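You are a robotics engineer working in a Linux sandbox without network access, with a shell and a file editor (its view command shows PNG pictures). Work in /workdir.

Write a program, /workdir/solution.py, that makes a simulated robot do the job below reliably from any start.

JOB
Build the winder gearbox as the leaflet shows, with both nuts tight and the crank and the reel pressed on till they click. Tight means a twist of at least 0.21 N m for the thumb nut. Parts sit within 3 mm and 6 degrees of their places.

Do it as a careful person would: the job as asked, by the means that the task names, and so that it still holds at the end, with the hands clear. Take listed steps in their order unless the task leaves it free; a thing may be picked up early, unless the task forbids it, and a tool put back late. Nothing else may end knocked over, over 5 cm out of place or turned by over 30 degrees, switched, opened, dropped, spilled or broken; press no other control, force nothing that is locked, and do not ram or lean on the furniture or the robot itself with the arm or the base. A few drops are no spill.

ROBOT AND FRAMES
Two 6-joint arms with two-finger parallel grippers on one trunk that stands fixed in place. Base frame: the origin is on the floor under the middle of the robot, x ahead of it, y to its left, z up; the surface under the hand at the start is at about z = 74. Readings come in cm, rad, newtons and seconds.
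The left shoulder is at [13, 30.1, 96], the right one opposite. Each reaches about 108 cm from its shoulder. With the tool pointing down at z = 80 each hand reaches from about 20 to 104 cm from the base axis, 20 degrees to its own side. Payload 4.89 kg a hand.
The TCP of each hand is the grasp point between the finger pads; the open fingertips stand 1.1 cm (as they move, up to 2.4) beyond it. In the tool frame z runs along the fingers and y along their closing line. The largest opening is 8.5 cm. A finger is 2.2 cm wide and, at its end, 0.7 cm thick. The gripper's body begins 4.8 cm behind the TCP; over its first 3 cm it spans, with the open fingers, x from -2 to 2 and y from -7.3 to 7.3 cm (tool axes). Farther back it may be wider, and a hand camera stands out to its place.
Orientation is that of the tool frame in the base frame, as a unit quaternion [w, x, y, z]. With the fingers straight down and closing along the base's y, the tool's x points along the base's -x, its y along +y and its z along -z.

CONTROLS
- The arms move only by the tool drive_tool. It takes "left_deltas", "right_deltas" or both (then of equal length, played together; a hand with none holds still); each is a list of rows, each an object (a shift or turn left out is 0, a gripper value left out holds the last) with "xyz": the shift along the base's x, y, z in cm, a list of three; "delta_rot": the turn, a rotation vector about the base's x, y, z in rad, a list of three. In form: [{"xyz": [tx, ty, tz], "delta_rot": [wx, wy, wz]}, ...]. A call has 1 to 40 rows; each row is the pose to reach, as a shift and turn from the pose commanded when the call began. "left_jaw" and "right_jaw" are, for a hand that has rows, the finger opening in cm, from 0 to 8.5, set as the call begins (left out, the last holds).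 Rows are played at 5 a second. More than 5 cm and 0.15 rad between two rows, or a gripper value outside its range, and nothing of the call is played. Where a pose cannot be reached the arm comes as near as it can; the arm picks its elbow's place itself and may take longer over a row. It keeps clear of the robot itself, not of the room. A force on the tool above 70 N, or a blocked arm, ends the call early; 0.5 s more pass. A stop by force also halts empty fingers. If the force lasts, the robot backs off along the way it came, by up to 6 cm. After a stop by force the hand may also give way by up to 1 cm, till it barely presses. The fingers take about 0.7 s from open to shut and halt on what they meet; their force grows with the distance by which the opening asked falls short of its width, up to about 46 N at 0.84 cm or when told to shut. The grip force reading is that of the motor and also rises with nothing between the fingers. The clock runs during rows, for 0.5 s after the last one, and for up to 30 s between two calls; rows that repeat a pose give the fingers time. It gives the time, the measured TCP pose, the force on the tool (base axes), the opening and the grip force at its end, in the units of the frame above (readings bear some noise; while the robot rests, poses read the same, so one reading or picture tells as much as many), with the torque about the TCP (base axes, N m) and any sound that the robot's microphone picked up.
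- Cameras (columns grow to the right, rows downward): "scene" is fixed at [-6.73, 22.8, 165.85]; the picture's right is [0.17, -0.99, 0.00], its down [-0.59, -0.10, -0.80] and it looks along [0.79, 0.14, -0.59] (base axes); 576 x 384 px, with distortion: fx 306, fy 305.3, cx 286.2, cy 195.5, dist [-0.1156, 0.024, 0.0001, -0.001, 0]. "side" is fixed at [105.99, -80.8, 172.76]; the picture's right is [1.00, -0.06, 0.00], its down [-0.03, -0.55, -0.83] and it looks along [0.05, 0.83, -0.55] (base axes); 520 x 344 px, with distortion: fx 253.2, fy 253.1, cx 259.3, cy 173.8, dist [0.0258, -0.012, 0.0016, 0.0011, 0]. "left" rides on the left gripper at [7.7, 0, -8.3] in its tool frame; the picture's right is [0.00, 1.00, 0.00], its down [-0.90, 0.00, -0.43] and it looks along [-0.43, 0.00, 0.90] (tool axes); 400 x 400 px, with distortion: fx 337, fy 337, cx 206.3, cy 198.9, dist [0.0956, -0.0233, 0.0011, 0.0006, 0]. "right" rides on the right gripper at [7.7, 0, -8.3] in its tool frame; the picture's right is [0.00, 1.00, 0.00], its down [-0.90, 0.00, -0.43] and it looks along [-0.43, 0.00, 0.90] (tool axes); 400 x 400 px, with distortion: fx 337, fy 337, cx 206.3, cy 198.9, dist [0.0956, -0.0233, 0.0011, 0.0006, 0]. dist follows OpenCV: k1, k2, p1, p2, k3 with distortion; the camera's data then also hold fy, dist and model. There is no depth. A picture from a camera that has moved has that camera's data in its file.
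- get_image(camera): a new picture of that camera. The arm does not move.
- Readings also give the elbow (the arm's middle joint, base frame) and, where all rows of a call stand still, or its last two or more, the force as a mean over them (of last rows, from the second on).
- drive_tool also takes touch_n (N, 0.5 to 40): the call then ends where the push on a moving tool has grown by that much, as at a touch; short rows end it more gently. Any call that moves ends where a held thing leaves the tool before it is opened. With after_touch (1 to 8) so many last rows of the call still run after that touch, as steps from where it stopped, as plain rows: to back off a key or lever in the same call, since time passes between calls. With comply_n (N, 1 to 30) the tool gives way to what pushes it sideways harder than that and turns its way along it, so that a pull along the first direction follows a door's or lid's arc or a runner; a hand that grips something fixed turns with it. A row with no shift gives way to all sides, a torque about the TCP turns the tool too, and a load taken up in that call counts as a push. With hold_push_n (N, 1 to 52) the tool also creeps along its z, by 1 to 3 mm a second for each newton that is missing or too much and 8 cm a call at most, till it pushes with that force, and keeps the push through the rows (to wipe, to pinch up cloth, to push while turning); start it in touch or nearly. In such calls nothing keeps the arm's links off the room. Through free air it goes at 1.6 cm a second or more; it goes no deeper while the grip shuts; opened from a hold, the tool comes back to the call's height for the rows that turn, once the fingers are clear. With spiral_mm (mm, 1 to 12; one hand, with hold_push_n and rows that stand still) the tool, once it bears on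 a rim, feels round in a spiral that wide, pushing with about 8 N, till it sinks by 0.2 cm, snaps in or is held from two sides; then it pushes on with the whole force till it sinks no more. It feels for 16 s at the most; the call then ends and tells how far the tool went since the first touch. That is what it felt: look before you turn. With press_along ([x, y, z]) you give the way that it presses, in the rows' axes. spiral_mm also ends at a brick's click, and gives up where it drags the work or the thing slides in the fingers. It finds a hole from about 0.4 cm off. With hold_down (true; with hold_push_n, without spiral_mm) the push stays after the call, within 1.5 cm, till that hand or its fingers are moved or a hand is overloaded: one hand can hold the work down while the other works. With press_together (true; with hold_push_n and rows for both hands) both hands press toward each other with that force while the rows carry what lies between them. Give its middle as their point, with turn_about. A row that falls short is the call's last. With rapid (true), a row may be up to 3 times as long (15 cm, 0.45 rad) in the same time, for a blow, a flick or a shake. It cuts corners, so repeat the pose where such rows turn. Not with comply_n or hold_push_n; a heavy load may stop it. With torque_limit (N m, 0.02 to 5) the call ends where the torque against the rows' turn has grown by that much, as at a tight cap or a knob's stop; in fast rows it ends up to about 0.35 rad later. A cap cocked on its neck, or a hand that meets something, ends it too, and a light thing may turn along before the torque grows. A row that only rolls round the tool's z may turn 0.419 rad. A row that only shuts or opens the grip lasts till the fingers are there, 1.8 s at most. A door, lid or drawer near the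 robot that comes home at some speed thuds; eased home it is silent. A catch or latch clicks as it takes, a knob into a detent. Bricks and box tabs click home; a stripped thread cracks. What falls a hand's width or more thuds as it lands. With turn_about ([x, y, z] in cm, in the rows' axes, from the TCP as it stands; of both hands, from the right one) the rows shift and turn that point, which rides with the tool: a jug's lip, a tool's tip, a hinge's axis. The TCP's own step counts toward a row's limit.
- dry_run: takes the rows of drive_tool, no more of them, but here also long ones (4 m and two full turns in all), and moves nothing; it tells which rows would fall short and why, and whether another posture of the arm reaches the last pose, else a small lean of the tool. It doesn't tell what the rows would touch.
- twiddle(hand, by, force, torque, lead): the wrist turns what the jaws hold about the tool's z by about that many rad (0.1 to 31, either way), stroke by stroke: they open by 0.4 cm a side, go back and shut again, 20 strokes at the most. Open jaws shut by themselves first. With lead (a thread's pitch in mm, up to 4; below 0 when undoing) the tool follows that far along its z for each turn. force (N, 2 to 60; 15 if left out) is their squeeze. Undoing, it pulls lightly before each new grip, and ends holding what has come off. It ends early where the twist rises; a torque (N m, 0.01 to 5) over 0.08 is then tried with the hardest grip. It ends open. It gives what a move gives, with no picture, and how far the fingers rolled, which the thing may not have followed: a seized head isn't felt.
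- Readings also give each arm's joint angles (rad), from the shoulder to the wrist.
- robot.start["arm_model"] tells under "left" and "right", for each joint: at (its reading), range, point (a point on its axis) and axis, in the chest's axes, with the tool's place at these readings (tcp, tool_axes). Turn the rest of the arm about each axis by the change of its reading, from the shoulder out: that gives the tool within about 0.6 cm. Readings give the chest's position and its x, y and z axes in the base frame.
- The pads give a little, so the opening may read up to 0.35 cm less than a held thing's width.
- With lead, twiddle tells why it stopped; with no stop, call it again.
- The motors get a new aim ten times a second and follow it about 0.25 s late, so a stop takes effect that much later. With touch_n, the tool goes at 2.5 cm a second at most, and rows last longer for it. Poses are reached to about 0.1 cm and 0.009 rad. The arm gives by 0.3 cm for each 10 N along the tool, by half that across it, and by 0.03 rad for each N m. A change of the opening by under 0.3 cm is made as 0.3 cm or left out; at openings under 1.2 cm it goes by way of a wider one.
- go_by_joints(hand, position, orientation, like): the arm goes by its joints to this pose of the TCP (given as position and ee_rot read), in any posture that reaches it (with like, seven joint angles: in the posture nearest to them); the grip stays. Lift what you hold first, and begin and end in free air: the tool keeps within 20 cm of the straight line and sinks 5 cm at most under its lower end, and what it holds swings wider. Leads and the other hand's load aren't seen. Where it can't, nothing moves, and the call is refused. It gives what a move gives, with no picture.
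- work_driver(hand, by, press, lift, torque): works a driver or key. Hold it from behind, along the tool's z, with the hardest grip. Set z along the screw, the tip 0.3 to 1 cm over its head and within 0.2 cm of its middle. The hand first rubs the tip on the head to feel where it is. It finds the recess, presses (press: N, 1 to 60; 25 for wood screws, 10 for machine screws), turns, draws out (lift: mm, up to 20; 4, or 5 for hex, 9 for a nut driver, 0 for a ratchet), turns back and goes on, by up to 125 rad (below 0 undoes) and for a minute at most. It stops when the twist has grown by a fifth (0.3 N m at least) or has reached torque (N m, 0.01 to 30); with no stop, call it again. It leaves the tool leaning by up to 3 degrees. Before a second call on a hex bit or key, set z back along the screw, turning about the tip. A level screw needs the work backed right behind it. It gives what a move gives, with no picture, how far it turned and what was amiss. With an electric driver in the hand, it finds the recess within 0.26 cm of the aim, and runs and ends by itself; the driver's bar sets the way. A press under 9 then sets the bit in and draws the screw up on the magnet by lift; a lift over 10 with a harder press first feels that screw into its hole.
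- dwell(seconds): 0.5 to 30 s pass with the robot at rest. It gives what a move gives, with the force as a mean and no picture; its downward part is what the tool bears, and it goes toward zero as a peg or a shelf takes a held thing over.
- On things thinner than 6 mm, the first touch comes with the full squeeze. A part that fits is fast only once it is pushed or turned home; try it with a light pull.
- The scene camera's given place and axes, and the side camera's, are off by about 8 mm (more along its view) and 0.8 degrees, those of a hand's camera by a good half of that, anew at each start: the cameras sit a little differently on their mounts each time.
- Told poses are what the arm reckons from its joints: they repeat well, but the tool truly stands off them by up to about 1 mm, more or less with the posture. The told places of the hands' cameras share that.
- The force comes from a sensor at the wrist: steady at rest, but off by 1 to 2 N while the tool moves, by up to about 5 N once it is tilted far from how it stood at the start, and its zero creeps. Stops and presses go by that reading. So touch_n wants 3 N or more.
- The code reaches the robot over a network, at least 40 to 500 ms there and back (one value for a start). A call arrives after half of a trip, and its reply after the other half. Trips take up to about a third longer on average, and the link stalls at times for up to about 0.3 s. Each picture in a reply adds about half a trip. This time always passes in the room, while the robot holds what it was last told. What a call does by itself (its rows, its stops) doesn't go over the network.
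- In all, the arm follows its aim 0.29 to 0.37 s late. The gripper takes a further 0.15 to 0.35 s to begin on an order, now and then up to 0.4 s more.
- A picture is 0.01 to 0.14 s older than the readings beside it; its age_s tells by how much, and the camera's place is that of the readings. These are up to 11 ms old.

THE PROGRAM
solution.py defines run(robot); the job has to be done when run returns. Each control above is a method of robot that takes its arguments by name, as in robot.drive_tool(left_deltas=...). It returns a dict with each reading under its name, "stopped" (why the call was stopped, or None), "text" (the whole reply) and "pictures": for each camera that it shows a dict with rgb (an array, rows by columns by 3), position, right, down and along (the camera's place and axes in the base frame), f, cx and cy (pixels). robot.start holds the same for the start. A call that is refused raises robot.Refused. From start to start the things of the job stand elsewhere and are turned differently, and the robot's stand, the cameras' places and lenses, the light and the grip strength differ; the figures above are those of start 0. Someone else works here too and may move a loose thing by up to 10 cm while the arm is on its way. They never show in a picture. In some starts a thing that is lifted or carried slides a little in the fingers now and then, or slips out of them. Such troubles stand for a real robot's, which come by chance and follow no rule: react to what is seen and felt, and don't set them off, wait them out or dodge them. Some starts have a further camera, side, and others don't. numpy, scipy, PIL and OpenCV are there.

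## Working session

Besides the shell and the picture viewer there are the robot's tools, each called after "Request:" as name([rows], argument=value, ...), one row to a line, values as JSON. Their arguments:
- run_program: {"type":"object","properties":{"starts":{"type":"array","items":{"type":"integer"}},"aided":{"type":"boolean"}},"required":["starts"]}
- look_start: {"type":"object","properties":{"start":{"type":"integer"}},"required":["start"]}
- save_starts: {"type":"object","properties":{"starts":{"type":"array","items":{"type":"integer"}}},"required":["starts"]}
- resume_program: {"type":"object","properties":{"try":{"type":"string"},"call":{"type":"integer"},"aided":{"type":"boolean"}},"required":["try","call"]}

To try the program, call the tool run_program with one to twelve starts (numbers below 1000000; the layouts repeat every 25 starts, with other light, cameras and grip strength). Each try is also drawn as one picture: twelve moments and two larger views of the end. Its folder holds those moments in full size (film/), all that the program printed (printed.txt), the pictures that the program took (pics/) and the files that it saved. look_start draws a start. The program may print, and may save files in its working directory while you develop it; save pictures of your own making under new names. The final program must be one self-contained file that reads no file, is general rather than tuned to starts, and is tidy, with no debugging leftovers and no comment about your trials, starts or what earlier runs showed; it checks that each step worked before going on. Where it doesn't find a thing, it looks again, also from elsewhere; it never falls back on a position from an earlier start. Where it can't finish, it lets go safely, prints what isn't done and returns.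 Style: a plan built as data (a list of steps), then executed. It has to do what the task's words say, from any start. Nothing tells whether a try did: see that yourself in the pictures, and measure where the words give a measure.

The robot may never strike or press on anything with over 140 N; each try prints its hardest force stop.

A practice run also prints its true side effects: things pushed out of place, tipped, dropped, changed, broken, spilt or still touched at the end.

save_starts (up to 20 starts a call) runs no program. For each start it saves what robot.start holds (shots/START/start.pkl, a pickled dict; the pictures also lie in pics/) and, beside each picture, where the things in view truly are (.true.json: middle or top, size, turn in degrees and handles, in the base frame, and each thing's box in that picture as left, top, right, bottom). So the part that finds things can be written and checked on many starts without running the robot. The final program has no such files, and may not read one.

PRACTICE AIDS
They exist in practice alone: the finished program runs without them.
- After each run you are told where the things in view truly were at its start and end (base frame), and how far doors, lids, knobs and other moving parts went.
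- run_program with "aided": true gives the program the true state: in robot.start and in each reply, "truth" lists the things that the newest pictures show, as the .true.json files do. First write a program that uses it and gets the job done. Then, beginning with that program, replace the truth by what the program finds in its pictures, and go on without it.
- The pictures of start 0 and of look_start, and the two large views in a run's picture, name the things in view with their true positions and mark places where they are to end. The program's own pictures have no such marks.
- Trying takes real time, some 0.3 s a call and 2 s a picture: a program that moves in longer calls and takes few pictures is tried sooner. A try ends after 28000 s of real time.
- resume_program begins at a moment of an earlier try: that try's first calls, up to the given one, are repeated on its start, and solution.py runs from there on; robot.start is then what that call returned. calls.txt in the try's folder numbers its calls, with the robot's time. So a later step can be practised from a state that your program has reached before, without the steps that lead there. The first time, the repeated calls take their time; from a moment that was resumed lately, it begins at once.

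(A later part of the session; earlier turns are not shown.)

```bash
cd /workdir && cat src/e_*.py src/f_*.py
```

```text
# ---------------------------------------------------------------- the parts

class Solid:
    """A box, or a cylinder along z, in its owner's frame."""

    def __init__(self, xs, ys, zs, colour=None, is_round=False):
        low, high = np.array([xs, ys, zs], float).T
        self.middle, self.half = (low + high) / 2, (high - low) / 2
        self.colour, self.is_round = colour, is_round
        if is_round:
            rim = level(np.linspace(0, 2 * np.pi, 32, endpoint=False))
        else:
            rim = np.array([[-1, -1, 0], [1, -1, 0], [1, 1, 0], [-1, 1, 0]])
        self.foot, self.head = (self.middle + (rim + end * Z) * self.half for end in (-1, 1))
        self.cloud = np.vstack([self.foot, self.head])

    def distance(self, points):
        """How far the points lie outside; below 0 inside."""
        beyond = np.abs(points - self.middle)
        if self.is_round:
            beyond = np.stack([np.hypot(beyond[..., 0], beyond[..., 1]), beyond[..., 2]], -1) - self.half[1:]
        else:
            beyond = beyond - self.half
        return np.linalg.norm(np.maximum(beyond, 0), axis=-1) + np.minimum(beyond.max(-1), 0)


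def disc(radius, foot, head, colour=None, x=0.0):
    return Solid((x - radius, x + radius), (-radius, radius), (foot, head), colour, True)


@dataclass
class Band:
    """A stretch of a part, from `foot` to `head` along z of `frame`, that the fingers may take across its `width`."""
    width: float
    foot: float
    head: float
    floor: float = -np.inf          # the fingers must stay above this height
    spread: float = 0.08            # half the width over which a pad must bear on it
    frame: Pose = Pose()
    is_round: bool = True           # if not, the fingers must close along y
    cost: float = 0.0


@dataclass(eq=False)
class Kind:
    """A kind of part.  Its frame has the origin in the middle of its underside and z along its bore."""
    name: str
    solids: list
    bands: tuple = ()
    bores: tuple = (0.42, 0.42)     # the radius of the bore's mouth below and above
    holes: tuple = ()               # x and radius of further holes through it
    gaps: float = 0.0               # the width of the gaps between its teeth or lobes
    meshes: bool = False            # its teeth must go between those of a gear that is there before it
    reversible: bool = False        # either end may be up
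    shiny: bool = False             # upright, its side looks like the wood around it
    face: str = None                # upright, only its end tells it from its shadow, by this colour
    slant: float = 0.0              # how far the fingers may lean while they put it in

    def __post_init__(self):
        self.cloud = np.vstack([solid.cloud for solid in self.solids])
        self.height = self.cloud[:, 2].max()
        self.middle = (self.cloud.min(0) + self.cloud.max(0)) / 2
        self.balance = np.average([s.middle for s in self.solids], 0, [s.half.prod() for s in self.solids])
        self.radius = np.linalg.norm(self.cloud - self.middle, axis=1).max()
        self.colours = list(dict.fromkeys(solid.colour for solid in self.solids))
        self.is_round = all(solid.is_round and not solid.middle[0] for solid in self.solids)
        self.skin = np.vstack([solid.middle + (solid.cloud - solid.middle) * [across, across, along]
                               for solid in self.solids
                               for across, along in ((1, 1), (0.7, 1), (0.35, 1), (1, 0.35))])

    def distance(self, points):
        return np.min([solid.distance(points) for solid in self.solids], 0)

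    def stances(self):
        """Orientations spread over all the ways in which it may lie, upright first."""
        step = np.pi / 10 if self.is_round else np.pi / 6
        tilts = np.arange(0, (np.pi / 2 if self.reversible else np.pi) + 0.01, step)
        return [turn(azimuth * Z) @ turn(tilt * Y) @ turn(spin * Z) for tilt in tilts
                for azimuth in np.linspace(0, 2 * np.pi, max(1, round(16 * np.sin(tilt))), endpoint=False)
                for spin in np.arange(0, 0.1 if self.is_round else 6.2, step)]


WHEEL = Band(5.1, 0.05, 0.65, spread=0.4, cost=0.4)
AXLE = Kind("axle", [disc(0.4, 0, 5.0, "white")], [Band(0.8, 2.4, 4.9, floor=2.4)],
            bores=(0, 0), reversible=True, shiny=True, slant=0.35)
SHORT_SPACER = Kind("short spacer", [disc(0.72, 0, 1.0, "white")], [Band(1.4, 0.05, 0.95)],
                    reversible=True, shiny=True, slant=0.2)
LONG_SPACER = Kind("long spacer", [disc(0.68, 0, 2.0, "green")], [Band(1.4, 0.05, 1.95)], reversible=True, slant=0.35)
PILLAR = Kind("pillar", [disc(0.92, 0, 3.1, "white")], [Band(1.8, 0.05, 3.05)], reversible=True, shiny=True, slant=0.35)
CRANK_GEAR = Kind("crank gear", [disc(1.5, 0, 0.8, "red"), disc(0.7, 0.8, 5.05, "red")],
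                  [Band(1.4, 1.0, 5.0, floor=1.2)], gaps=0.7, slant=0.35)
DOUBLE_GEAR = Kind("double gear",
                   [disc(2.5, 0, 0.8, "yellow"), disc(1.55, 0.8, 1.8, "yellow"), disc(0.7, 1.8, 2.0, "yellow")],
                   [Band(3.15, 1.1, 1.7, floor=1.12, spread=0.4), WHEEL], gaps=0.7, meshes=True)
REEL_GEAR = Kind("reel gear", [disc(2.45, 0, 0.7, "blue"), disc(0.65, 0.7, 3.1, "blue")],
                 [Band(1.4, 1.0, 3.0, floor=1.2), WHEEL], gaps=0.7, meshes=True, slant=0.2)
NUT = Kind("thumb nut", [disc(1.33, 0.55, 1.5, "black"), disc(0.8, 0, 0.55, "yellow")],
           [Band(2.8, 0.6, 1.45, floor=0.45, spread=0.4)], gaps=0.7, face="slate")
REEL = Kind("reel", [disc(2.6, 1.95, 2.2, "white"), disc(2.6, 0, 0.25, "white"), disc(1.5, 0.25, 1.95, "white")],
            [Band(5.2, 0.1, 2.2, spread=0.3)], bores=(0.8, 0))
CRANK = Kind("crank", [disc(1.1, 0, 1.4, "orange"), Solid((1.0, 3.8), (-0.65, 0.65), (0.05, 0.65), "orange"),
                       disc(0.55, 0.65, 2.95, "black", 3.2)],
             [Band(2.2, 0.05, 1.4), Band(1.1, 1.0, 2.85, frame=Pose(3.2 * X))]
             + [Band(1.4, -1, 1, frame=Pose(0.7 * Z, turn(side * np.pi / 2 * X)), is_round=False, cost=9)
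                for side in (-1, 1)], bores=(0.8, 0))
COVER = Kind("cover", [Solid((-12.5, 12.5), (-2.6, 2.6), (0, 0.6), "teal")],
             [Band(5.2, -0.25, 0.6, spread=0.7, frame=Pose(x * X), is_round=False, cost=0.3 * abs(x))
              for x in (0, -2, 2, -3.5)], bores=(0, 0),
             holes=[(side * x, radius) for x, radius in ((1.9, 0.44), (5.7, 0.75), (11.2, 0.48)) for side in (-1, 1)])


@dataclass(eq=False)
class Thing:
    kind: Kind
    pose: Pose
    score: float = 1.0

    @property
    def middle(self):
        return self.pose(self.kind.middle)

    @property
    def is_flat(self):
        return self.pose.tilt < 0.01

    @property
    def is_racked(self):
        """Whether it is an axle that has not been missed in its hole of the rack."""
        return self.kind is AXLE and self.score == 1 and RACK.distance(self.pose.p) < 0.1

    def clouds(self):
        return [self.pose(solid.cloud) for solid in self.kind.solids]

    def distance(self, points):
        return self.kind.distance(self.pose.local(points))

    def flipped(self):
        return Thing(self.kind, self.pose.turned(np.pi * self.pose.R[:, 0], self.middle), self.score)


TABLE, BOARD = -1.0, Solid((-34, 34), (-10, 18), (-1, 0))
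PLATE = Solid((-12.5, 12.5), (-3.5, 3.5), (0, PLATE_TOP))
RACK = Solid((-30.8, -15.5), (12.4, 14.6), (0, 1.2))
RACK_HOLES = [np.array([x, 13.5, 0]) for x in (-17.15, -21.15, -25.15, -29.15)]
COVER_REST = np.array([0, 12, 1.2])
COVER_PROPS = [Solid((x - 0.8, x + 0.8), (9.6, 14.4), (0, 1.2)) for x in (-8, 8)]
FIXTURES = Thing(Kind("kit", [PLATE, RACK, *COVER_PROPS, Solid((-13.2, 13.2), (-4.2, 4.2), (0, 1.7))]
                      + [disc(0.4, PLATE_TOP, 7.2, x=x) for x in STUD_X]
                      + [Solid((x - 1.3, x + 1.3), (-3.2, -2.4), (1.9, MARK_Z), colour)
                         for x, colour in ((-MARK_X, "red"), (MARK_X, "blue"))]), Pose())


def ground(points):
    """The height of the table, the board or what is fixed to it under these points."""
    heights = np.full(points.shape[:-1], TABLE)
    for solid in (BOARD, PLATE, RACK, *COVER_PROPS):
        over = np.all(np.abs(points[..., :2] - solid.middle[:2]) < solid.half[:2], -1)
        heights[over] = solid.middle[2] + solid.half[2]
    return heights


def hovering(points):
    """How far above the ground a part hangs whose skin has these points."""
    return (points[..., 2] - ground(points)).min(-1)


# ---------------------------------------------------------------- finding parts in pictures

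def ramp(values, zero, one):
    return np.clip((values - zero) / (one - zero), 0, 1)


def log_tones(view):
    red, green, blue = np.moveaxis(np.log(cv2.GaussianBlur(view.rgb, (0, 0), 0.6) + 6), -1, 0)
    return np.dstack([(red + green + blue) / 3, red - green, green - blue])


def wood_hue(views):
    """The board's hue in this camera, from views of the plate."""
    spots = np.array([[x, y, 0] for x in range(-12, 13) for y in (-5.5, 6, 7, 8)])
    samples = []
    for view in views:
        pixels = view.project(spots)
        samples += list(view.sample(log_tones(view), pixels)[view.within(pixels) & (pixels[:, 1] < 250)])
    return np.median(samples, 0)[1:]


def add_colours(view, hue):
    """Tells for each pixel how much it looks like each of the parts' colours, against the wood near it."""
    def spread(image, sigma):
        small = cv2.resize(image, None, fx=0.25, fy=0.25, interpolation=cv2.INTER_AREA)
        return cv2.resize(cv2.GaussianBlur(small, (0, 0), sigma / 4), tuple(view.size))

    tones = log_tones(view)
    wood = np.zeros_like(tones) + np.float32([np.percentile(tones[..., 0], 75), *hue])
    for tolerance, sigma in (((0.9, 0.08, 0.14), 40), ((0.6, 0.07, 0.11), 14)):
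        weight = np.float32(np.all(np.abs(tones - wood) < tolerance, -1))
        wood = (spread(tones * weight[..., None], sigma) + 0.01 * wood) / (spread(weight, sigma)[..., None] + 0.01)
    light, u, v = np.moveaxis(tones - wood, -1, 0)
    neutral = ramp(u + v, -0.07, -0.25) * ramp(u, -0.38, -0.26) * ramp(v, -0.55, -0.4)
    view.colours = {
        "red": ramp(u, 0.12, 0.45) * ramp(v - 0.35 * u, 0.1, -0.05),
        "orange": ramp(u, 0.08, 0.28) * ramp(v - 0.35 * u, -0.08, 0.04),
        "yellow": ramp(v, 0.1, 0.36) * ramp(u, 0.32, 0.2) * ramp(u, -0.25, -0.12),
        "green": ramp(u, -0.1, -0.35) * ramp(v, -0.12, 0),
        "blue": ramp(v, -0.25, -0.45) * ramp(u, -0.12, -0.22),
        "teal": ramp(u, -0.08, -0.2),
        "white": neutral * ramp(light, -0.65, -0.25),
        "slate": neutral * ramp(light, 0.2, -0.05),
        "black": np.maximum(neutral * ramp(light, 0.1, -0.15), ramp(light, -0.6, -1.0) * ramp(np.abs(u), 0.35, 0.2)),
        "wood": ramp(np.abs(u), 0.13, 0.07) * ramp(np.abs(v), 0.22, 0.12) * ramp(light, -0.9, -0.6)}
    view.light, view.hidden = light.copy(), fingers_in(view, 2)


def round_kernel(width):
    return cv2.getStructuringElement(cv2.MORPH_ELLIPSE, (int(width) // 2 * 2 + 1,) * 2)


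def shade(view, colour, gaps):
    """A colour's map with gaps of so many pixels closed; undecided where the fingers are."""
    key = colour, int(gaps) // 2
    if key not in view.shades:
        image = np.where(view.hidden, 0, view.colours[colour]).astype(np.float32)
        view.shades[key] = np.where(view.hidden, 0.4, cv2.morphologyEx(image, cv2.MORPH_CLOSE, round_kernel(gaps)))
    return view.shades[key]


class Sketch:
    """How a part at some pose looks in a view: a small picture of its colours' numbers."""
    VAGUE = 9

    def __init__(self, view, kind, pose):
        self.view, self.kind, self.pose = view, kind, pose
        self.scale = view.scale(pose(kind.middle))
        self.eye = pose.local(view.camera.p)
        by_face = kind.face and abs(pose.axis[2]) > 0.85
        self.colours = [kind.face, *kind.colours[1:]] if by_face else kind.colours
        pieces = []
        for solid in sorted(kind.solids, key=lambda s: s.half[2] - abs(s.middle[2] - self.eye[2])):
            number = 1 + kind.colours.index(solid.colour)
            if by_face or (kind.shiny and abs(pose.axis[2]) > 0.6):
                pieces += [(solid.cloud, self.VAGUE), (solid.head if self.eye[2] > 0 else solid.foot, number)]
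            elif kind.shiny:
                pieces += [(solid.cloud, self.VAGUE), (solid.cloud * [0.88, 0.88, 1], number)]
            else:
                pieces.append((solid.cloud, number))
        self.pieces = [(cloud, view.project(pose(cloud)), number) for cloud, number in pieces]
        pixels = np.vstack([piece[1] for piece in self.pieces])
        self.band = max(2, round(0.3 * self.scale))
        self.corner = np.int32(np.floor(pixels.min(0))) - self.band - 2
        self.numbers = np.zeros(np.int32(pixels.max(0) - self.corner + self.band + 3)[::-1], np.uint8)
        for _, pixels, number in self.pieces:
            self.fill(self.numbers, pixels, number)

    def fill(self, image, pixels, number):
        cv2.fillConvexPoly(image, cv2.convexHull(np.int32((pixels - self.corner) * 16)), number, shift=4)

    def mouth(self, count=24):
        """The rim of the bore, if the camera looks into it."""
        above = self.eye[2] > self.kind.middle[2]
        centre, radius = above * self.kind.height * Z, self.kind.bores[int(above)]
        if not radius or unit(self.eye - centre)[2] * (1 if above else -1) < 0.3:
            return None
        return Edges.circle(centre, radius, np.linspace(0, 2 * np.pi, count, endpoint=False), BRIGHTER)

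    def likeness(self, reach):
        """How well the picture matches the sketch for each shift of up to `reach` pixels: 1 at best."""
        def compare(image, inside, around):
            size = np.array(self.numbers.shape[::-1]) + 2 * reach
            window = cv2.getRectSubPix(image, tuple(size), tuple(self.corner - reach + (size - 1) / 2))
            return cv2.matchTemplate(window, np.float32(inside - around / max(around.sum(), 1)), cv2.TM_CCORR)

        def beside(mask, width):
            return cv2.dilate(np.uint8(mask), round_kernel(2 * width)) > mask

        bore, mouth = np.zeros_like(self.numbers), self.mouth()
        if mouth is not None:
            self.fill(bore, self.view.project(self.pose(mouth.points)), 1)
        numbers, around = np.where(bore, self.VAGUE, self.numbers), beside(self.numbers > 0, self.band)
        area = max(np.sum((numbers > 0) & (numbers < self.VAGUE)), 1)
        total = sum(compare(shade(self.view, colour, self.kind.gaps * self.scale), (numbers == number) / area,
                            around if number == 1 else 0 * around)
                    for number, colour in enumerate(self.colours, 1))
        if mouth is None:
            return total
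        darker = -compare(self.view.light, bore / bore.sum(), beside(bore > 0, 0.7 * self.band))
        return 0.75 * total + 0.25 * np.minimum(darker / 0.55, 0.9)

    def outline(self, number):
        """The edges where the colour with this number ends."""
        def number_at(pixels):
            columns, rows = np.int32(pixels - self.corner + 0.5).T
            return self.numbers[rows, columns]

        parts = []
        for cloud, pixels, _ in (piece for piece in self.pieces if piece[2] == number):
            hull = cv2.convexHull(np.float32(pixels), returnPoints=False)[:, 0]
            hull = np.append(hull, hull[0])
            length = np.r_[0, np.cumsum(np.linalg.norm(np.diff(pixels[hull], axis=0), axis=1))]
            stations = np.arange(1, length[-1], max(2.0, length[-1] / 60))
            index = np.searchsorted(length, stations) - 1
            a, b = hull[index], hull[index + 1]
            share = ((stations - length[index]) / np.diff(length)[index])[:, None]
            points, spots = cloud[a] + share * (cloud[b] - cloud[a]), pixels[a] + share * (pixels[b] - pixels[a])
            normal = unit((pixels[b] - pixels[a])[:, ::-1] * [1, -1])
            normal *= np.sign(((spots - pixels.mean(0)) * normal).sum(1, keepdims=True))
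            edges = Edges(points, unit(cloud[b] - cloud[a]), unit(points - cloud.mean(0)),
                          np.tile([-1.0, 0, 0], (len(points), 1)))
            parts.append(edges[(number_at(spots - 1.2 * normal) == number) & (number_at(spots + 2 * normal) != number)])
        return Edges.join(parts)

    def matches(self, reach):
        view, found = self.view, []
        for number, colour in enumerate(self.colours, 1):
            image = 100 * shade(view, colour, self.kind.gaps * self.scale)[..., None].repeat(3, -1)
            found.append(Match(view, unhidden(view, self.outline(number), self.pose, view.hidden), self.pose, reach, image))
        if self.mouth() is not None:
            found.append(Match(view, unhidden(view, self.mouth(), self.pose, view.hidden), self.pose, reach))
        for x, radius in self.kind.holes:
            rim = Edges.circle([x, 0, self.kind.height], radius, np.linspace(0, 2 * np.pi, 16, endpoint=False))
            found.append(Match(view, unhidden(view, rim, self.pose, view.hidden), self.pose, reach))
        return found


def nudged(kind, pose, step):
    return pose.turned(step[3:], pose(kind.middle)).shifted(step[:3])


def refine(views, kind, pose, freedom, reaches=(0.4, 0.25, 0.15, 0.1)):
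    """Fits a pose to the edges in the views.  Each row of `freedom` is a shift and turn that it may well be off by."""
    start, values = pose, np.zeros(len(freedom))
    for reach in reaches:
        sketches = [Sketch(view, kind, pose) for view in views]
        matches = [match for sketch in sketches for match in sketch.matches(max(reach * sketch.scale, 1.5))]
        weights = np.concatenate([match.weight for match in matches])

        def misses(v):
            moved = nudged(kind, start, v @ freedom)
            return np.concatenate([match.misses(moved) for match in matches])

        now = misses(values)
        slopes = np.column_stack([(misses(values + 0.01 * e) - now) / 0.01 for e in np.eye(len(values))])
        step = np.zeros(len(values))
        for _ in range(4):
            trust = 0.3 * weights / (1 + ((now + slopes @ step) / max(reach * sketches[0].scale / 3, 0.6)) ** 2)
            step = -np.linalg.solve(slopes.T * trust @ slopes + np.eye(len(values)), slopes.T * trust @ now + values)
        values = values + step
        pose = nudged(kind, start, values @ freedom)
    return pose


def rating(views, kind, pose):
    """How well the views bear out the part at this pose: near 1 if they do, near 0 if not."""
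    marks = []
    for view in views:
        sketch = Sketch(view, kind, pose)
        matches = sketch.matches(1.5)
        support = sum(match.support(pose) for match in matches) / (sum(match.count for match in matches) + 3)
        marks.append(0.7 * sketch.likeness(0)[0, 0] + 0.3 * support)
    return float(np.mean(marks))


ANYHOW = np.diag([0.4, 0.4, 0.3, 0.3, 0.3, 0.3])
UPRIGHT = ANYHOW[[0, 1, 5]]


def guesses(views, kind, pixel, span):
    """For each stance, the pose near this pixel of the first view that matches all the views best."""
    first, found = views[0], []
    heights = np.arange(TABLE, PLATE_TOP + 3, 0.2)
    anchor = first.on_plane([pixel], 1.0)[0]
    for R in kind.stances():
        pose = Pose(anchor - R @ kind.middle, R)
        likeness = Sketch(first, kind, pose).likeness(span)
        _, best, _, shift = cv2.minMaxLoc(likeness)
        found.append((best, R, first.project(anchor) + shift - span))
    found.sort(key=lambda guess: -guess[0])
    upright = max((guess for guess in found if guess[1][2, 2] > 0.99), key=lambda guess: guess[0])
    rated = []
    for best, R, spot in [upright] + [guess for guess in found[:25] if guess is not upright]:
        middles = first.on_plane([spot], heights[:, None])
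        marks = np.full(len(middles), best)
        for view in views[1:]:
            middle = middles[10]
            reach = int(2.2 * view.scale(middle))
            likeness = Sketch(view, kind, Pose(middle - R @ kind.middle, R)).likeness(reach)
            marks += view.sample(likeness, view.project(middles) - view.project(middle) + reach)
        gap = hovering(middles[:, None] + (kind.skin - kind.middle) @ R.T)
        marks = marks / len(views) - 0.08 * np.abs(gap)
        rated.append((marks.max(), Pose(middles[marks.argmax()] - R @ kind.middle, R)))
    return rated


def unrest(kind, pose):
    """A penalty for a pose in which the part would hang in the air, stick in the ground or fall over."""
    skin = pose(kind.skin)
    gaps = skin[:, 2] - ground(skin)
    feet = cv2.convexHull(np.float32(skin[gaps < gaps.min() + 0.35, :2]))
    overhang = -cv2.pointPolygonTest(feet, pose(kind.balance)[:2].tolist(), True)
    return float(0.08 * max(abs(gaps.min()) - 0.15, 0) + 0.1 * ramp(overhang, 0.3, 0.8))


def judge(views, kind, pose, standing):
    """The part as the views show it near this pose, standing flat on the ground or lying anyhow."""
    if standing:
        under = ground(pose(kind.skin)).max() if kind is COVER else ground(pose.p)
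        pose = Pose([*pose.p[:2], under], turn(heading(pose.R[:, 0]) * Z))
    pose = refine(views, kind, pose, UPRIGHT if standing else ANYHOW)
    if kind.reversible and pose.axis[2] < 0:
        pose = Thing(kind, pose).flipped().pose
    return Thing(kind, pose, rating(views, kind, pose) + 0.05 * standing - unrest(kind, pose))


def recognise(views, kind, pixel, span, least=0.35):
    """The part of this kind that the views show within `span` pixels of this pixel of the first, if any."""
    rated = guesses(views, kind, pixel, span)
    things, tried = [judge(views, kind, rated[0][1], True)] if rated[0][0] > least else [], []
    for mark, pose in sorted(rated, key=lambda guess: -guess[0]):
        apart = [np.linalg.norm(rotvec(other.R.T @ pose.R)) if not kind.is_round else
                 np.linalg.norm(other.axis - pose.axis) for other in tried]
        if mark > least and len(tried) < 5 and min(apart, default=1) > 0.3:
            tried.append(pose)
            things.append(judge(views, kind, pose, False))
    return max(things, key=lambda thing: thing.score, default=None)


def recognise_cover(views, pixels):
    """The cover, from the patch of its colour in the first view."""
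    centre, size, angle = cv2.minAreaRect(np.float32(views[0].on_plane(pixels, 1.2)[:, :2]))
    pose = Pose([*centre, 0.8], turn(np.radians(angle + 90 * (size[1] > size[0])) * Z))
    tilted = refine(views, COVER, pose, ANYHOW, (1.0, 0.7, 0.5))
    things = judge(views, COVER, pose, True), judge(views, COVER, tilted, True), judge(views, COVER, tilted, False)
    return max(things, key=lambda thing: thing.score)


def crank_angle(view, hub):
    """The heading of the arm of the crank that stands at this place."""
    poses = [Pose(hub, turn(angle * Z)) for angle in np.arange(-np.pi, np.pi, 0.15)]
    best = max(poses, key=lambda pose: Sketch(view, CRANK, pose).likeness(3).max())
    return heading(refine([view], CRANK, best, UPRIGHT).R[:, 0])


def slide(view, kind, pose):
    """Whether the picture shows that the part between the fingers is not at this pose."""
    across, closing, along = view.tool.R.T
    freedom = np.array([[*(0.3 * across), 0, 0, 0], [*(0.05 * closing), 0, 0, 0], [*(0.3 * along), 0, 0, 0],
                        [0, 0, 0, *(0.15 * closing)]])
    fitted, ends = refine([view], kind, pose, freedom), [0 * Z, kind.height * Z]
    return np.linalg.norm(fitted(ends) - pose(ends), axis=1).max(), rating([view], kind, fitted)


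ZONE = Solid((-46, 46), (-16, 27), (-5, 10))       # where loose parts may lie
GREYS = (None, "white", "black", "teal")            # colours that a picture does not tell well apart


def shown(view, points):
    """Whether the view shows nearly all of these points."""
    pixels = view.project(points)
    return np.mean(view.within(pixels) & (view.sample(np.float32(view.hidden), pixels) < 0.5)) > 0.85


def spot_things(views, kinds, known, near=None, least=0.5):
    """The parts of these kinds that the first view shows besides the known things, fitted to all the views."""
    first, things = views[0], []
    scale = first.scale(first.on_plane([first.centre], 0)[0])
    for colour in dict.fromkeys(kind.colours[0] for kind in kinds):
        alike = GREYS if colour in GREYS else (colour,)
        taken = [thing.pose(solid.cloud) for thing in known for solid in thing.kind.solids if solid.colour in alike]
        mask = np.uint8((first.colours[colour] > 0.5) & ~first.hidden & ~first.paint(taken, 3))
        mask = cv2.morphologyEx(mask, cv2.MORPH_OPEN, round_kernel(0.9 * scale if colour == "black" else 1)) > 0
        waiting = list(blobs(mask))
        while waiting:
            pixels = waiting.pop()
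            spot = first.on_plane([pixels.mean(0)], 0.5)[0]
            area, extent = len(pixels) / first.scale(spot) ** 2, np.ptp(pixels, axis=0).max() / first.scale(spot)
            if ZONE.distance(spot) > 0 or (near is not None and np.linalg.norm((spot - near[0])[:2]) > near[1]):
                continue
            found = [recognise_cover(views, pixels) if kind is COVER else
                     recognise(views, kind, pixels.mean(0), int(first.scale(spot) * max(0.4 * extent, 0.6 * kind.radius)))
                     for kind in kinds if kind.colours[0] == colour
                     and 0.13 * kind.radius ** 2 < area and 0.6 * kind.radius < extent < 4 * kind.radius + 1]
            best = max((thing for thing in found if thing), key=lambda thing: thing.score, default=None)
            if best and best.score > least:
                things += [best] if best.kind is COVER or shown(first, best.pose(best.kind.cloud)) else []
                rest = np.zeros_like(mask)
                rest[pixels[:, 1], pixels[:, 0]] = True
                waiting += [blob for blob in blobs(rest & ~first.paint(best.clouds(), 3)) if len(blob) < 0.8 * len(pixels)]
    return things


def spot_clutter(views, known):
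    """Boxes round whatever else stands about: patches of the table that no view shows as bare wood."""
    xs, ys = np.arange(-56, 56, 0.5), np.arange(-13, 26, 0.5)
    cells = np.dstack([*np.meshgrid(xs, ys), np.zeros((len(ys), len(xs)))])
    cells[..., 2] = ground(cells)
    seen, bare = np.zeros((2, len(ys), len(xs)), bool)
    for view in views:
        pixels = view.project(cells)
        covered = view.hidden | view.paint([cloud for thing in known for cloud in thing.clouds()], 5)
        shown = view.within(pixels) & (view.sample(np.float32(covered), pixels) < 0.1)
        seen |= shown
        bare |= shown & (view.sample(view.colours["wood"], pixels) > 0.5)
    clutter = []
    for patch in blobs(cv2.morphologyEx(np.uint8(seen & ~bare), cv2.MORPH_OPEN, np.ones((3, 3), np.uint8))):
        centre, size, angle = cv2.minAreaRect(np.float32(cells[patch[:, 1], patch[:, 0], :2]))
        x, y = np.array(size) / 2 + 0.4
        box = Solid((-x, x), (-y, y), (TABLE, min(1 + 1.2 * min(x, y), 7.0)))
        clutter.append(Thing(Kind("clutter", [box]), Pose([*centre, 0], turn(np.radians(angle) * Z))))
    return clutter
```

```bash
cd /workdir && cat src/g_*.py src/h_*.py; cat dev/xp.py dev/bx.sh dev/lg.py
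```

```text
# ---------------------------------------------------------------- room for the hand, and grips

def mirrored(rows):
    return np.array([[sx * x, sy * y, z] for x, y, z in rows for sx in (-1, 1) for sy in (-1, 1)])


def finger_points(jaw):
    """Points on the fingers in the tool frame, the corners of the tips first."""
    y, tip = jaw / 2, finger_tip(jaw)
    return mirrored([(1.1, y, tip), (1.1, y + 0.7, tip), (0.4, y, tip), (0.4, y + 0.7, tip)]
                    + [(1.1, y + out, tip - back) for back in (0.6, 1.3, 2.2, 3.2) for out in (0, 0.7)]
                    + [(0.8, y + 1.35, tip - 1.2), (0.9, y + 1.6, tip - 2.3), (0.9, y + 1.6, tip - 3.5)])


def body_points(jaw):
    """Points on the knuckles, the gripper's body, the camera and the wrist in the tool frame."""
    y, tip = jaw / 2, finger_tip(jaw)
    ring = level(np.linspace(0, 2 * np.pi, 12, endpoint=False))
    return np.vstack([mirrored([(1.8, y + 1.4, tip - 4.0), (1.8, 0.8 * y + 3.1, tip - 4.3), (1.8, 5 + 0.5 * y, -4),
                                (1.8, 6.3 + 0.25 * y, -6.5), (1.8, 1.2, -4.8), (1.8, 3.5, -4.8)]),
                      [[x, side, z] for x, z in ((-5.3, -6.6), (-5.7, -10), (6.5, -8), (9, -8.2), (10, -11))
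                       for side in (-2.2, 0, 2.2)],
                      3.8 * ring - 7.8 * Z, 4.5 * ring - 13 * Z, 6 * ring - 18 * Z, 7 * ring - 25 * Z])


def carried(p, R, points):
    """These points of the tool frame at each of the tool's poses."""
    return p[..., None, :] + np.einsum("...ij,nj->...ni", R, points)


class Terrain:
    """The height of everything on the bench, with its outline widened by each of three margins."""
    CORNER, CELL, SHAPE = np.array([-65.0, -35.0]), 0.125, (720, 1040)
    TIGHT, LOOSE, WIDE = 0.15, 0.55, 1.3

    def __init__(self, things):
        clouds = sorted([BOARD.cloud] + [cloud for thing in things for cloud in thing.clouds()], key=lambda c: c[:, 2].max())
        ys = self.CORNER[1] + self.CELL * np.arange(self.SHAPE[0])
        back = np.clip(2.4 * (ys - 26), TABLE, 30)        # the leaflet and the partition behind the board
        self.maps = {}
        for margin in (self.TIGHT, self.LOOSE, self.WIDE):
            heights = np.full(self.SHAPE, TABLE, np.float32)
            for cloud in clouds:
                hull = cv2.convexHull(np.int32((cloud[:, :2] - self.CORNER) / self.CELL + 0.5))
                cv2.fillConvexPoly(heights, hull, cloud[:, 2].max())
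                cv2.polylines(heights, [hull], True, cloud[:, 2].max(), int(2 * margin / self.CELL))
            self.maps[margin] = np.maximum(heights, back[:, None])

    def above(self, points, margin):
        """How high the lowest of each set of points stands over what is under it."""
        cells = np.int32((points[..., :2] - self.CORNER) / self.CELL + 0.5)
        rows, columns = np.clip(cells[..., 1], 0, self.SHAPE[0] - 1), np.clip(cells[..., 0], 0, self.SHAPE[1] - 1)
        return (points[..., 2] - self.maps[margin][rows, columns]).min(-1)

    def room(self, p, R, jaws, margin):
        """The hand's least height over everything, at each pose of the tool."""
        fingers = np.vstack([finger_points(jaw) for jaw in jaws])
        return np.minimum(self.above(carried(p, R, fingers), margin),
                          self.above(carried(p, R, body_points(max(jaws))), self.WIDE) - 0.3)


@dataclass
class Grip:
    kind: Kind
    tool: Pose          # the tool in the part's frame
    width: float
    opening: float      # the opening before the part is taken and after it is let go
    up: np.ndarray      # what is up in the part's frame when it is put down as nearly upright as can be
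    is_true: bool       # the part sits truly enough in the fingers to be put in
    is_rough: bool = False      # the part will shift as the fingers close

    @property
    def load(self):
        """Points on the part in the tool frame."""
        if self.kind is COVER:
            return self.tool.local([[x, y, 0] for x in np.linspace(-12.5, 12.5, 26) for y in (-2.6, -1.3, 0, 1.3, 2.6)])
        return self.tool.local(self.kind.skin[::2])

    @property
    def upright(self):
        """The part's axes over the plate: the fingers close along y, with the camera toward +x."""
        spin = heading(np.cross(Z, self.tool.R[:, 1]))
        return np.eye(3) if self.kind is CRANK else turn(-spin * Z)


STEEPEST = np.radians([-60, 48])        # the tool's pitch over a flat top, with the camera high and low
ROUGH = 11.0                            # the least cost of a rough grip


def band_grips(band, pitch, turns):
    """The tool's places and axes in the part's frame that take this band at this pitch, and what each costs."""
    R = tool_axes(0.0, pitch * Y)
    tips = np.array([[u, 0, v] for u in np.arange(-1.8, 1.81, 0.15 if abs(pitch) < 0.4 else 0.1)
                     for v in np.arange(band.foot - 1.6, band.head + 1.2, 0.1 if abs(pitch) < 0.4 else 0.2)])
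    line = np.array([[[u, 0, v] for v in np.linspace(band.foot, band.head, 12)] for u in (-band.spread, band.spread)])
    on_pad = (line[None] - tips[:, None, None]) @ R
    depth = np.minimum(1.1 - np.abs(on_pad[..., 0]), np.minimum(-on_pad[..., 2], on_pad[..., 2] + 3.3))
    length = band.head - band.foot
    contact = np.clip(depth / 0.25, 0, 1).min(1).mean(1) * length
    hold = np.minimum(contact / min(length, 1.0), 1)
    cost = (3 * (1 - hold) - 0.3 * np.minimum(contact, 2) + 0.5 * np.abs(on_pad[..., 0].mean((1, 2)))
            - 0.03 * tips[:, 2] + 0.7 * abs(pitch) + band.cost)
    p = tips - finger_tip(band.width) * R[:, 2]
    good = (hold > 0.2) & (carried(p, R, finger_points(band.width)[:8])[..., 2].min(-1) >= band.floor)
    spins = Rotation.from_rotvec(turns[:, None] * Z).as_matrix()
    return (band.frame((p[good] @ spins.transpose(0, 2, 1)).reshape(-1, 3)),
            np.repeat(band.frame.R @ spins @ R, good.sum(), 0), np.tile(cost[good], len(turns)))


def likely_grips(thing, band, pitch, terrain, arm):
    """Rows of cost, place, axes, up and trueness for the best grips of this band and pitch within the arm's reach."""
    kind, pose = thing.kind, thing.pose
    turns = np.linspace(0, 2 * np.pi, 24 if band.is_round else 2, endpoint=False)
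    if band.is_round and not thing.is_flat:
        turns = turns + heading(Z @ pose.R)
    p, R, cost = band_grips(band, pitch, turns)
    where, axes = pose(p), pose.R @ R
    able = axes[:, 2, 2] < -0.45
    able[able] = arm.reaches(where[able], axes[able])
    corners = finger_points(band.width)[:8]
    able[able] = terrain.above(carried(where[able], axes[able], corners), terrain.TIGHT) > 0.1
    if not able.any():
        return []
    p, R, cost, where, axes = (column[able] for column in (p, R, cost, where, axes))
    lean = 1 + axes[:, 2, 2]
    cost += 0.3 * lean + 2.4 * lean ** 2 + np.abs(axes[:, 2, 1]) + 0.06 * np.abs(arm.posture(where, axes)[1])
    true = np.full(len(p), (thing.is_flat or kind is COVER) and abs(pitch) <= kind.slant + 0.01)
    if kind is CRANK:
        true &= (band is kind.bands[0]) & (np.abs(R[:, 1, 1]) > 0.99)
    resting = np.clip(pitch, *STEEPEST)
    up = np.sin(resting) * -R[:, :, 0] - np.cos(resting) * R[:, :, 2]
    drop = (up @ kind.cloud.T).min(1) - np.einsum("nki,ni->nk", carried(p, R, corners), up).min(1)
    cost += ~true * (2.5 + 3 * np.maximum(drop, 0) + 4 * abs(resting - pitch))
    return [(cost[i], p[i], R[i], up[i], true[i]) for i in np.argsort(cost)[:1000]]


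def free_grips(thing, width, rows, terrain):
    """Those of the grips whose way in is free of the part itself and of its neighbours, each with its cost."""
    cost, p, R, up, true = map(np.array, zip(*rows))
    way = np.stack([p - back * R[:, :, 2] for back in (0, 1.2, 2.4, 3.6)])
    where, axes = thing.pose(way), thing.pose.R @ R
    closing = thing.kind.distance(carried(p, R, finger_points(width + 0.6))).min(1)
    found = []
    for spare, penalty in ((1.8, 0.0), (0.9, 0.4)):
        opening = min(width + spare, 8.5)
        hand = np.vstack([finger_points(opening), body_points(opening)[:24]])
        own = thing.kind.distance(carried(way, R, hand)).min((0, 2))
        tight, loose = (terrain.room(where, axes, (width, opening), margin).min(0)
                        for margin in (terrain.TIGHT, terrain.LOOSE))
        total = cost + penalty + 5 * np.maximum(0.2 - tight, 0) + 0.5 * (loose < 0.1) + 2 * np.maximum(0.45 - own, 0)
        found += [(total[i], Grip(thing.kind, Pose(p[i], R[i]), width, opening, up[i], true[i]))
                  for i in np.nonzero((own > 0.2) & (closing > 0.2) & (tight > 0.1))[0]]
    return found


def rough_grips(thing, terrain, arm):
    """Grips, with their costs, that pinch the part anyhow, to lay it down where there is more room."""
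    kind, pose, rows = thing.kind, thing.pose, {}
    body = kind.middle if kind.is_round else kind.solids[0].middle
    for lean in [0 * X] + [angle * level(a) for angle in (0.3, 0.6) for a in np.arange(0, 6.2, np.pi / 4)]:
        for axes in (tool_axes(spin, lean) for spin in np.arange(0, 6.2, np.pi / 8)):
            R = pose.R.T @ axes
            skin = (kind.skin - body) @ R
            width = np.ceil(8 * np.abs(skin[np.abs(skin[:, 0]) < 1.1, 1]).max(initial=0.3)) / 4
            for depth in (1.0, 0.7, 0.4, 0.2):
                p = body + (depth - finger_tip(min(width, 7))) * R[:, 2]
                cost = ROUGH + np.linalg.norm(lean) + 0.5 * width + 2 * (1 - depth) + abs(axes[2, 1])
                if width < 7 and arm.reaches(pose(p), axes):
                    rows.setdefault(width, []).append((cost, p, R, Z @ pose.R, False))
    return [(cost, replace(grip, is_rough=True))
            for width in rows for cost, grip in free_grips(thing, width, rows[width], terrain)]


def choose_grip(thing, terrain, arm, surcharge):
    """The part, named from the end that is to be on top, and its cheapest grip."""
    best = (np.inf, None, None)

    def consider(way_up, grips):
        nonlocal best
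        for cost, grip in sorted(grips, key=lambda row: row[0]):
            if cost < best[0]:
                best = min(best, (cost + surcharge(way_up, grip), way_up, grip), key=lambda row: row[0])

    for way_up in [thing, thing.flipped()] if thing.kind.reversible and thing.pose.tilt > 0.5 else [thing]:
        for band in thing.kind.bands:
            tilt = (way_up.pose @ band.frame).tilt
            rows = sorted((row for pitch in np.radians(np.arange(-180, 180, 10)) if abs(abs(pitch) - tilt) < 1.1
                           for row in likely_grips(way_up, band, pitch, terrain, arm)), key=lambda row: row[0])
            while rows and rows[0][0] < best[0]:
                consider(way_up, free_grips(way_up, band.width, rows[:300], terrain))
                rows = rows[300:]
    if best[0] > ROUGH:
        consider(thing, rough_grips(thing, terrain, arm))
    if best[2] is None:
        raise Trouble(f"the fingers cannot get at the {thing.kind.name}")
    return best[1:]


# ---------------------------------------------------------------- what stands where

SURE, MAYBE = 0.66, 0.45            # the ratings from which a part is taken, and from which it is worth a closer look


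def weeded(things):
    """Of things that claim the same place, only the best."""
    kept = []
    for thing in sorted(things, key=lambda thing: -thing.score):
        if all(np.linalg.norm((thing.middle - other.middle)[:2]) > 1.0
               and min(other.distance(thing.middle), thing.distance(other.middle)) > 0.3 for other in kept):
            kept.append(thing)
    return kept


class Bench:
    """The things on the bench, as the pictures have shown them."""

    def __init__(self):
        self.fitted, self.clutter = [], []
        self.loose = [Thing(AXLE, Pose(hole)) for hole in RACK_HOLES] + [Thing(COVER, Pose(COVER_REST))]

    def terrain(self, without=None):
        return Terrain([thing for thing in [FIXTURES] + self.fitted + self.clutter + self.loose if thing is not without])

    def forget(self, thing):
        self.loose = [other for other in self.loose if other is not thing]

    def notice(self, views, kinds, spot=None, radius=np.inf):
        """Brings the loose parts within `radius` of the spot up to date with these views."""
        near = None if spot is None else (spot, radius)
        racked = [thing for thing in self.loose if thing.is_racked]
        in_sight = [thing for thing in self.loose if thing not in racked
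                    and (spot is None or np.linalg.norm((thing.middle - spot)[:2]) < radius)
                    and all(shown(view, thing.pose(thing.kind.skin)) for view in views)]
        again = [judge(views, thing.kind, thing.pose, thing.is_flat) for thing in in_sight]
        others = [thing for thing in self.loose if thing not in in_sight]
        known = [FIXTURES] + self.fitted + racked + [thing for thing in again + others
                                                     if thing.kind is COVER and thing.score > MAYBE]
        found = spot_things(views, kinds, known, near, MAYBE)
        self.loose = weeded(others + found + [thing for thing in again if thing.score > MAYBE])


# ---- development harness (not part of the final program)
import pickle, os, time, io, traceback, sys
np.set_printoptions(precision=2, suppress=True, linewidth=170)
KINDS={k.name:k for k in (CRANK_GEAR, DOUBLE_GEAR, REEL_GEAR, SHORT_SPACER, LONG_SPACER, PILLAR, NUT, CRANK, REEL, AXLE, COVER)}
TRUE={'crank gear':'crank gear','double gear':'double gear','reel gear':'reel gear','short spacer':'short spacer','long spacer':'long spacer','pillar':'metal pillar','thumb nut':'thumb nut','crank':'crank','reel':'take-up reel','axle':'steel axle','cover':'acrylic cover'}
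def enc(o):
    if isinstance(o,Kind): return ('#K',o.name) if o.name in KINDS else ('#C',o.solids[0].middle,o.solids[0].half)
    if isinstance(o,(Pose,Thing,Grip,Bench,Arm)): return ('#O',type(o).__name__,{k:enc(v) for k,v in vars(o).items() if k not in('robot','reply')})
    if isinstance(o,list): return [enc(x) for x in o]
    return o
def dec(o):
    if isinstance(o,tuple) and o and isinstance(o[0],str):
        if o[0]=='#K': return KINDS[o[1]]
        if o[0]=='#C': return Kind('clutter',[Solid(*zip(o[1]-o[2],o[1]+o[2]))])
        if o[0]=='#O':
            c=globals()[o[1]]; x=c.__new__(c); x.__dict__.update({k:dec(v) for k,v in o[2].items()}); return x
    if isinstance(o,list): return [dec(x) for x in o]
    return o
class Spy:
    def __init__(s, robot):
        s.r=robot; s.Refused=robot.Refused; s.start=robot.start; s.n=0; s.log=[]; s.truth=robot.start.get('truth') or []; s.state=robot.start; s.b=None; s.step=-1; s.f=open('trace.txt','w')
    def say(s,*a): print(f"[{s.n} t{s.state['time']:.0f} p{len(s.log)}]",*a,file=s.f,flush=True)
    def __getattr__(s, name):
        f=getattr(s.r,name)
        def g(**kw):
            o=f(**kw); s.n+=1
            if o.get('truth') is not None: s.truth=o['truth']
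            if name=='get_image':
                c=kw['camera']; pic=dict(o['pictures'][c]); pic['rgb']=cv2.imencode('.png',np.uint8(pic['rgb']))[1]
                tag='/'.join(fr.name for fr in traceback.extract_stack() if hasattr(Builder,fr.name) and fr.name not in('look','view','carry_out'))
                b=s.b; s.log.append(dict(n=s.n,name=tag,step=s.step,cam=c,pic=pic,jaw=s.state[c+'_gripper_width'],truth=s.truth,
                    b=b and dict(frame=enc(b.arm.frame),mount=enc(b.arm.mount),hue=b.hue,grip=enc(b.grip),bench=enc(b.bench))))
            elif 'time' in o:
                s.state=o; extra=[l for l in o['text'].split('\n') if not l.startswith(('left_','right_','chest','time','left joints','right joints'))]
                t=' '.join(l.split('; the commanded')[0] for l in extra)
                if any(w in t for w in('sound','thud','click','crack','heard')) or (o['stopped'] and 'as was asked' not in str(o['stopped'])): s.say('  !',name,t[:300])
            return o
        return g
def brief(arm):
    t=arm.reply['text']; keep=[l.split('; the commanded')[0] for l in t.split('\n') if not l.startswith(('left_','right_','chest','time','left joints','right joints'))]
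    return f"F{arm.force.round(1)} w{arm.jaw:.2f} | "+' '.join(keep)[:170]
def desc(t): return f"{t.kind.name} {t.middle.round(2)} T{np.degrees(t.pose.tilt):.0f} s{t.score:.2f}"
class Dev(Builder):
    def vs(s,thing):
        T=[(s.arm.frame.local(t['centre']),t) for t in s.arm.robot.truth if t['name']==TRUE[thing.kind.name]]
        if not T: return ''
        c,t=min(T,key=lambda x:np.linalg.norm(x[0]-thing.middle)); return f"truth-est {(c-thing.middle).round(2)} T{t.get('tilt')}"
    def note(s,what,step=None,*more):
        s.arm.robot.say(' ',what,*([f"h-seat {s.height()-step.seat:.2f} xy {((s.arm.pose@s.grip.tool.inverse()).p-step.x*X)[:2]}",brief(s.arm)] if step and s.grip else []),*more)
    def inspect(s,thing):
        r=super().inspect(thing); s.note('inspect',None,desc(thing),'->',r[0] and desc(r[0]),s.vs(r[0] or thing)); return r
    def survey(s,*a):
        t0=time.process_time(); super().survey(*a); s.note('survey',None,f'cpu {time.process_time()-t0:.0f}','; '.join(desc(t) for t in s.bench.loose),'CLUTTER',[(t.pose.p[:2].round().tolist(),t.kind.solids[0].half.round(1).tolist()) for t in s.bench.clutter])
    def pick(s,step):
        super().pick(step); g=s.grip; tip=g.tool.p+finger_tip(g.width)*g.tool.R[:,2]
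        s.note('picked',None,f"w{s.arm.jaw:.2f}/{g.width} pitch{np.degrees(np.arccos(np.clip(-g.tool.R[2,2],-1,1))):.0f} rest{np.degrees(np.arccos(min(g.up[2],1))):.0f} true{int(g.is_true)} tip{tip.round(2)}")
    def look(s):
        v=super().look()
        if s.grip: s.note('held',None,s.vs(Thing(s.grip.kind,v.tool@s.grip.tool.inverse())))
        return v
    def let_go(s,step,*a):
        super().let_go(step,*a)
        if step: s.look(); s.note('left',None,s.vs(s.bench.fitted[-1]))
    def recover(s):
        s.note('TROUBLE',None,sys.exc_info()[1],s.arm.pose.p,brief(s.arm)); super().recover()
def save(spy,b,i):
    pickle.dump(dict(n=spy.n,i=i,b={k:enc(v) for k,v in vars(b).items() if not isinstance(v,View)}),open(f'state_{i}.pkl','wb'))
def run(robot):
    spy=Spy(robot); i=0
    try:
        if RESUME:
            s=pickle.load(open(RESUME,'rb')); b=Dev.__new__(Dev); b.__dict__.update({k:dec(v) for k,v in s['b'].items()}); b.arm.robot=spy; b.arm.reply=spy.start; spy.n=s['n']; spy.b=b; i=s['i']
        else:
            b=spy.b=Dev(find_kit(spy)); b.measure_kit(); b.survey(b.kinds(None))
        for i in (STEPS or range(i,len(PLAN))):
            spy.step=i; save(spy,b,i); spy.say('STEP',i,PLAN[i]); b.carry_out(PLAN[i])
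        b.travel(b.raised(b.arm.aim,22)); print('all done',round(spy.state['time']))
    except Exception:
        spy.say(traceback.format_exc()); print('FAILED at',i,traceback.format_exc()[-300:])
    finally: pickle.dump(spy.log,open('log.pkl','wb'))
#!/bin/bash
# build a development version: bx.sh [state.pkl] [steps]
cd /workdir; cat src/[a-y]_*.py dev/xp.py > solution.py
echo "RESUME='$1'; STEPS=${2:-None}" >> solution.py; python3 -c "
exec(open('solution.py').read())
if RESUME: print('call',pickle.load(open(RESUME,'rb'))['n'])"
import sys,glob,pickle,time;sys.path.insert(0,'/workdir/dev')
exec(open('/workdir/dev/off.py').read())
exec(open('/workdir/dev/xp.py').read())
np.set_printoptions(precision=2,suppress=True,linewidth=170)
def pic_view(l,colours=True):
    pic=dict(l['pic']); pic['rgb']=cv2.imdecode(pic['rgb'],1); b=l['b']
    v=View(pic,l['jaw'],dec(b['frame']) if b else Pose(),dec(b['mount']) if b else MOUNT)
    if b and b['hue'] is not None and colours: add_colours(v,b['hue'])
    return v
def bench_of(l): return dec(l['b']['bench'])
def grip_of(l): return dec(l['b']['grip'])
def truth_of(l,name=None):
    f=dec(l['b']['frame']); return [(t['name'],f.local(t['centre']),t.get('tilt'),t) for t in l['truth'] if name in(None,t['name'])]
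class R0:
    def __init__(s,st): s.start=pickle.load(open(f'/workdir/shots/{st%25}/start.pkl','rb'))
def builder_of(run,i):
    s=pickle.load(open(f'/workdir/runs/{run}/state_{i}.pkl','rb')); b=Builder.__new__(Builder); b.__dict__.update({k:dec(v) for k,v in s['b'].items()}); b.arm.reply=R0(int(run.split('start')[1])).start; return b
```

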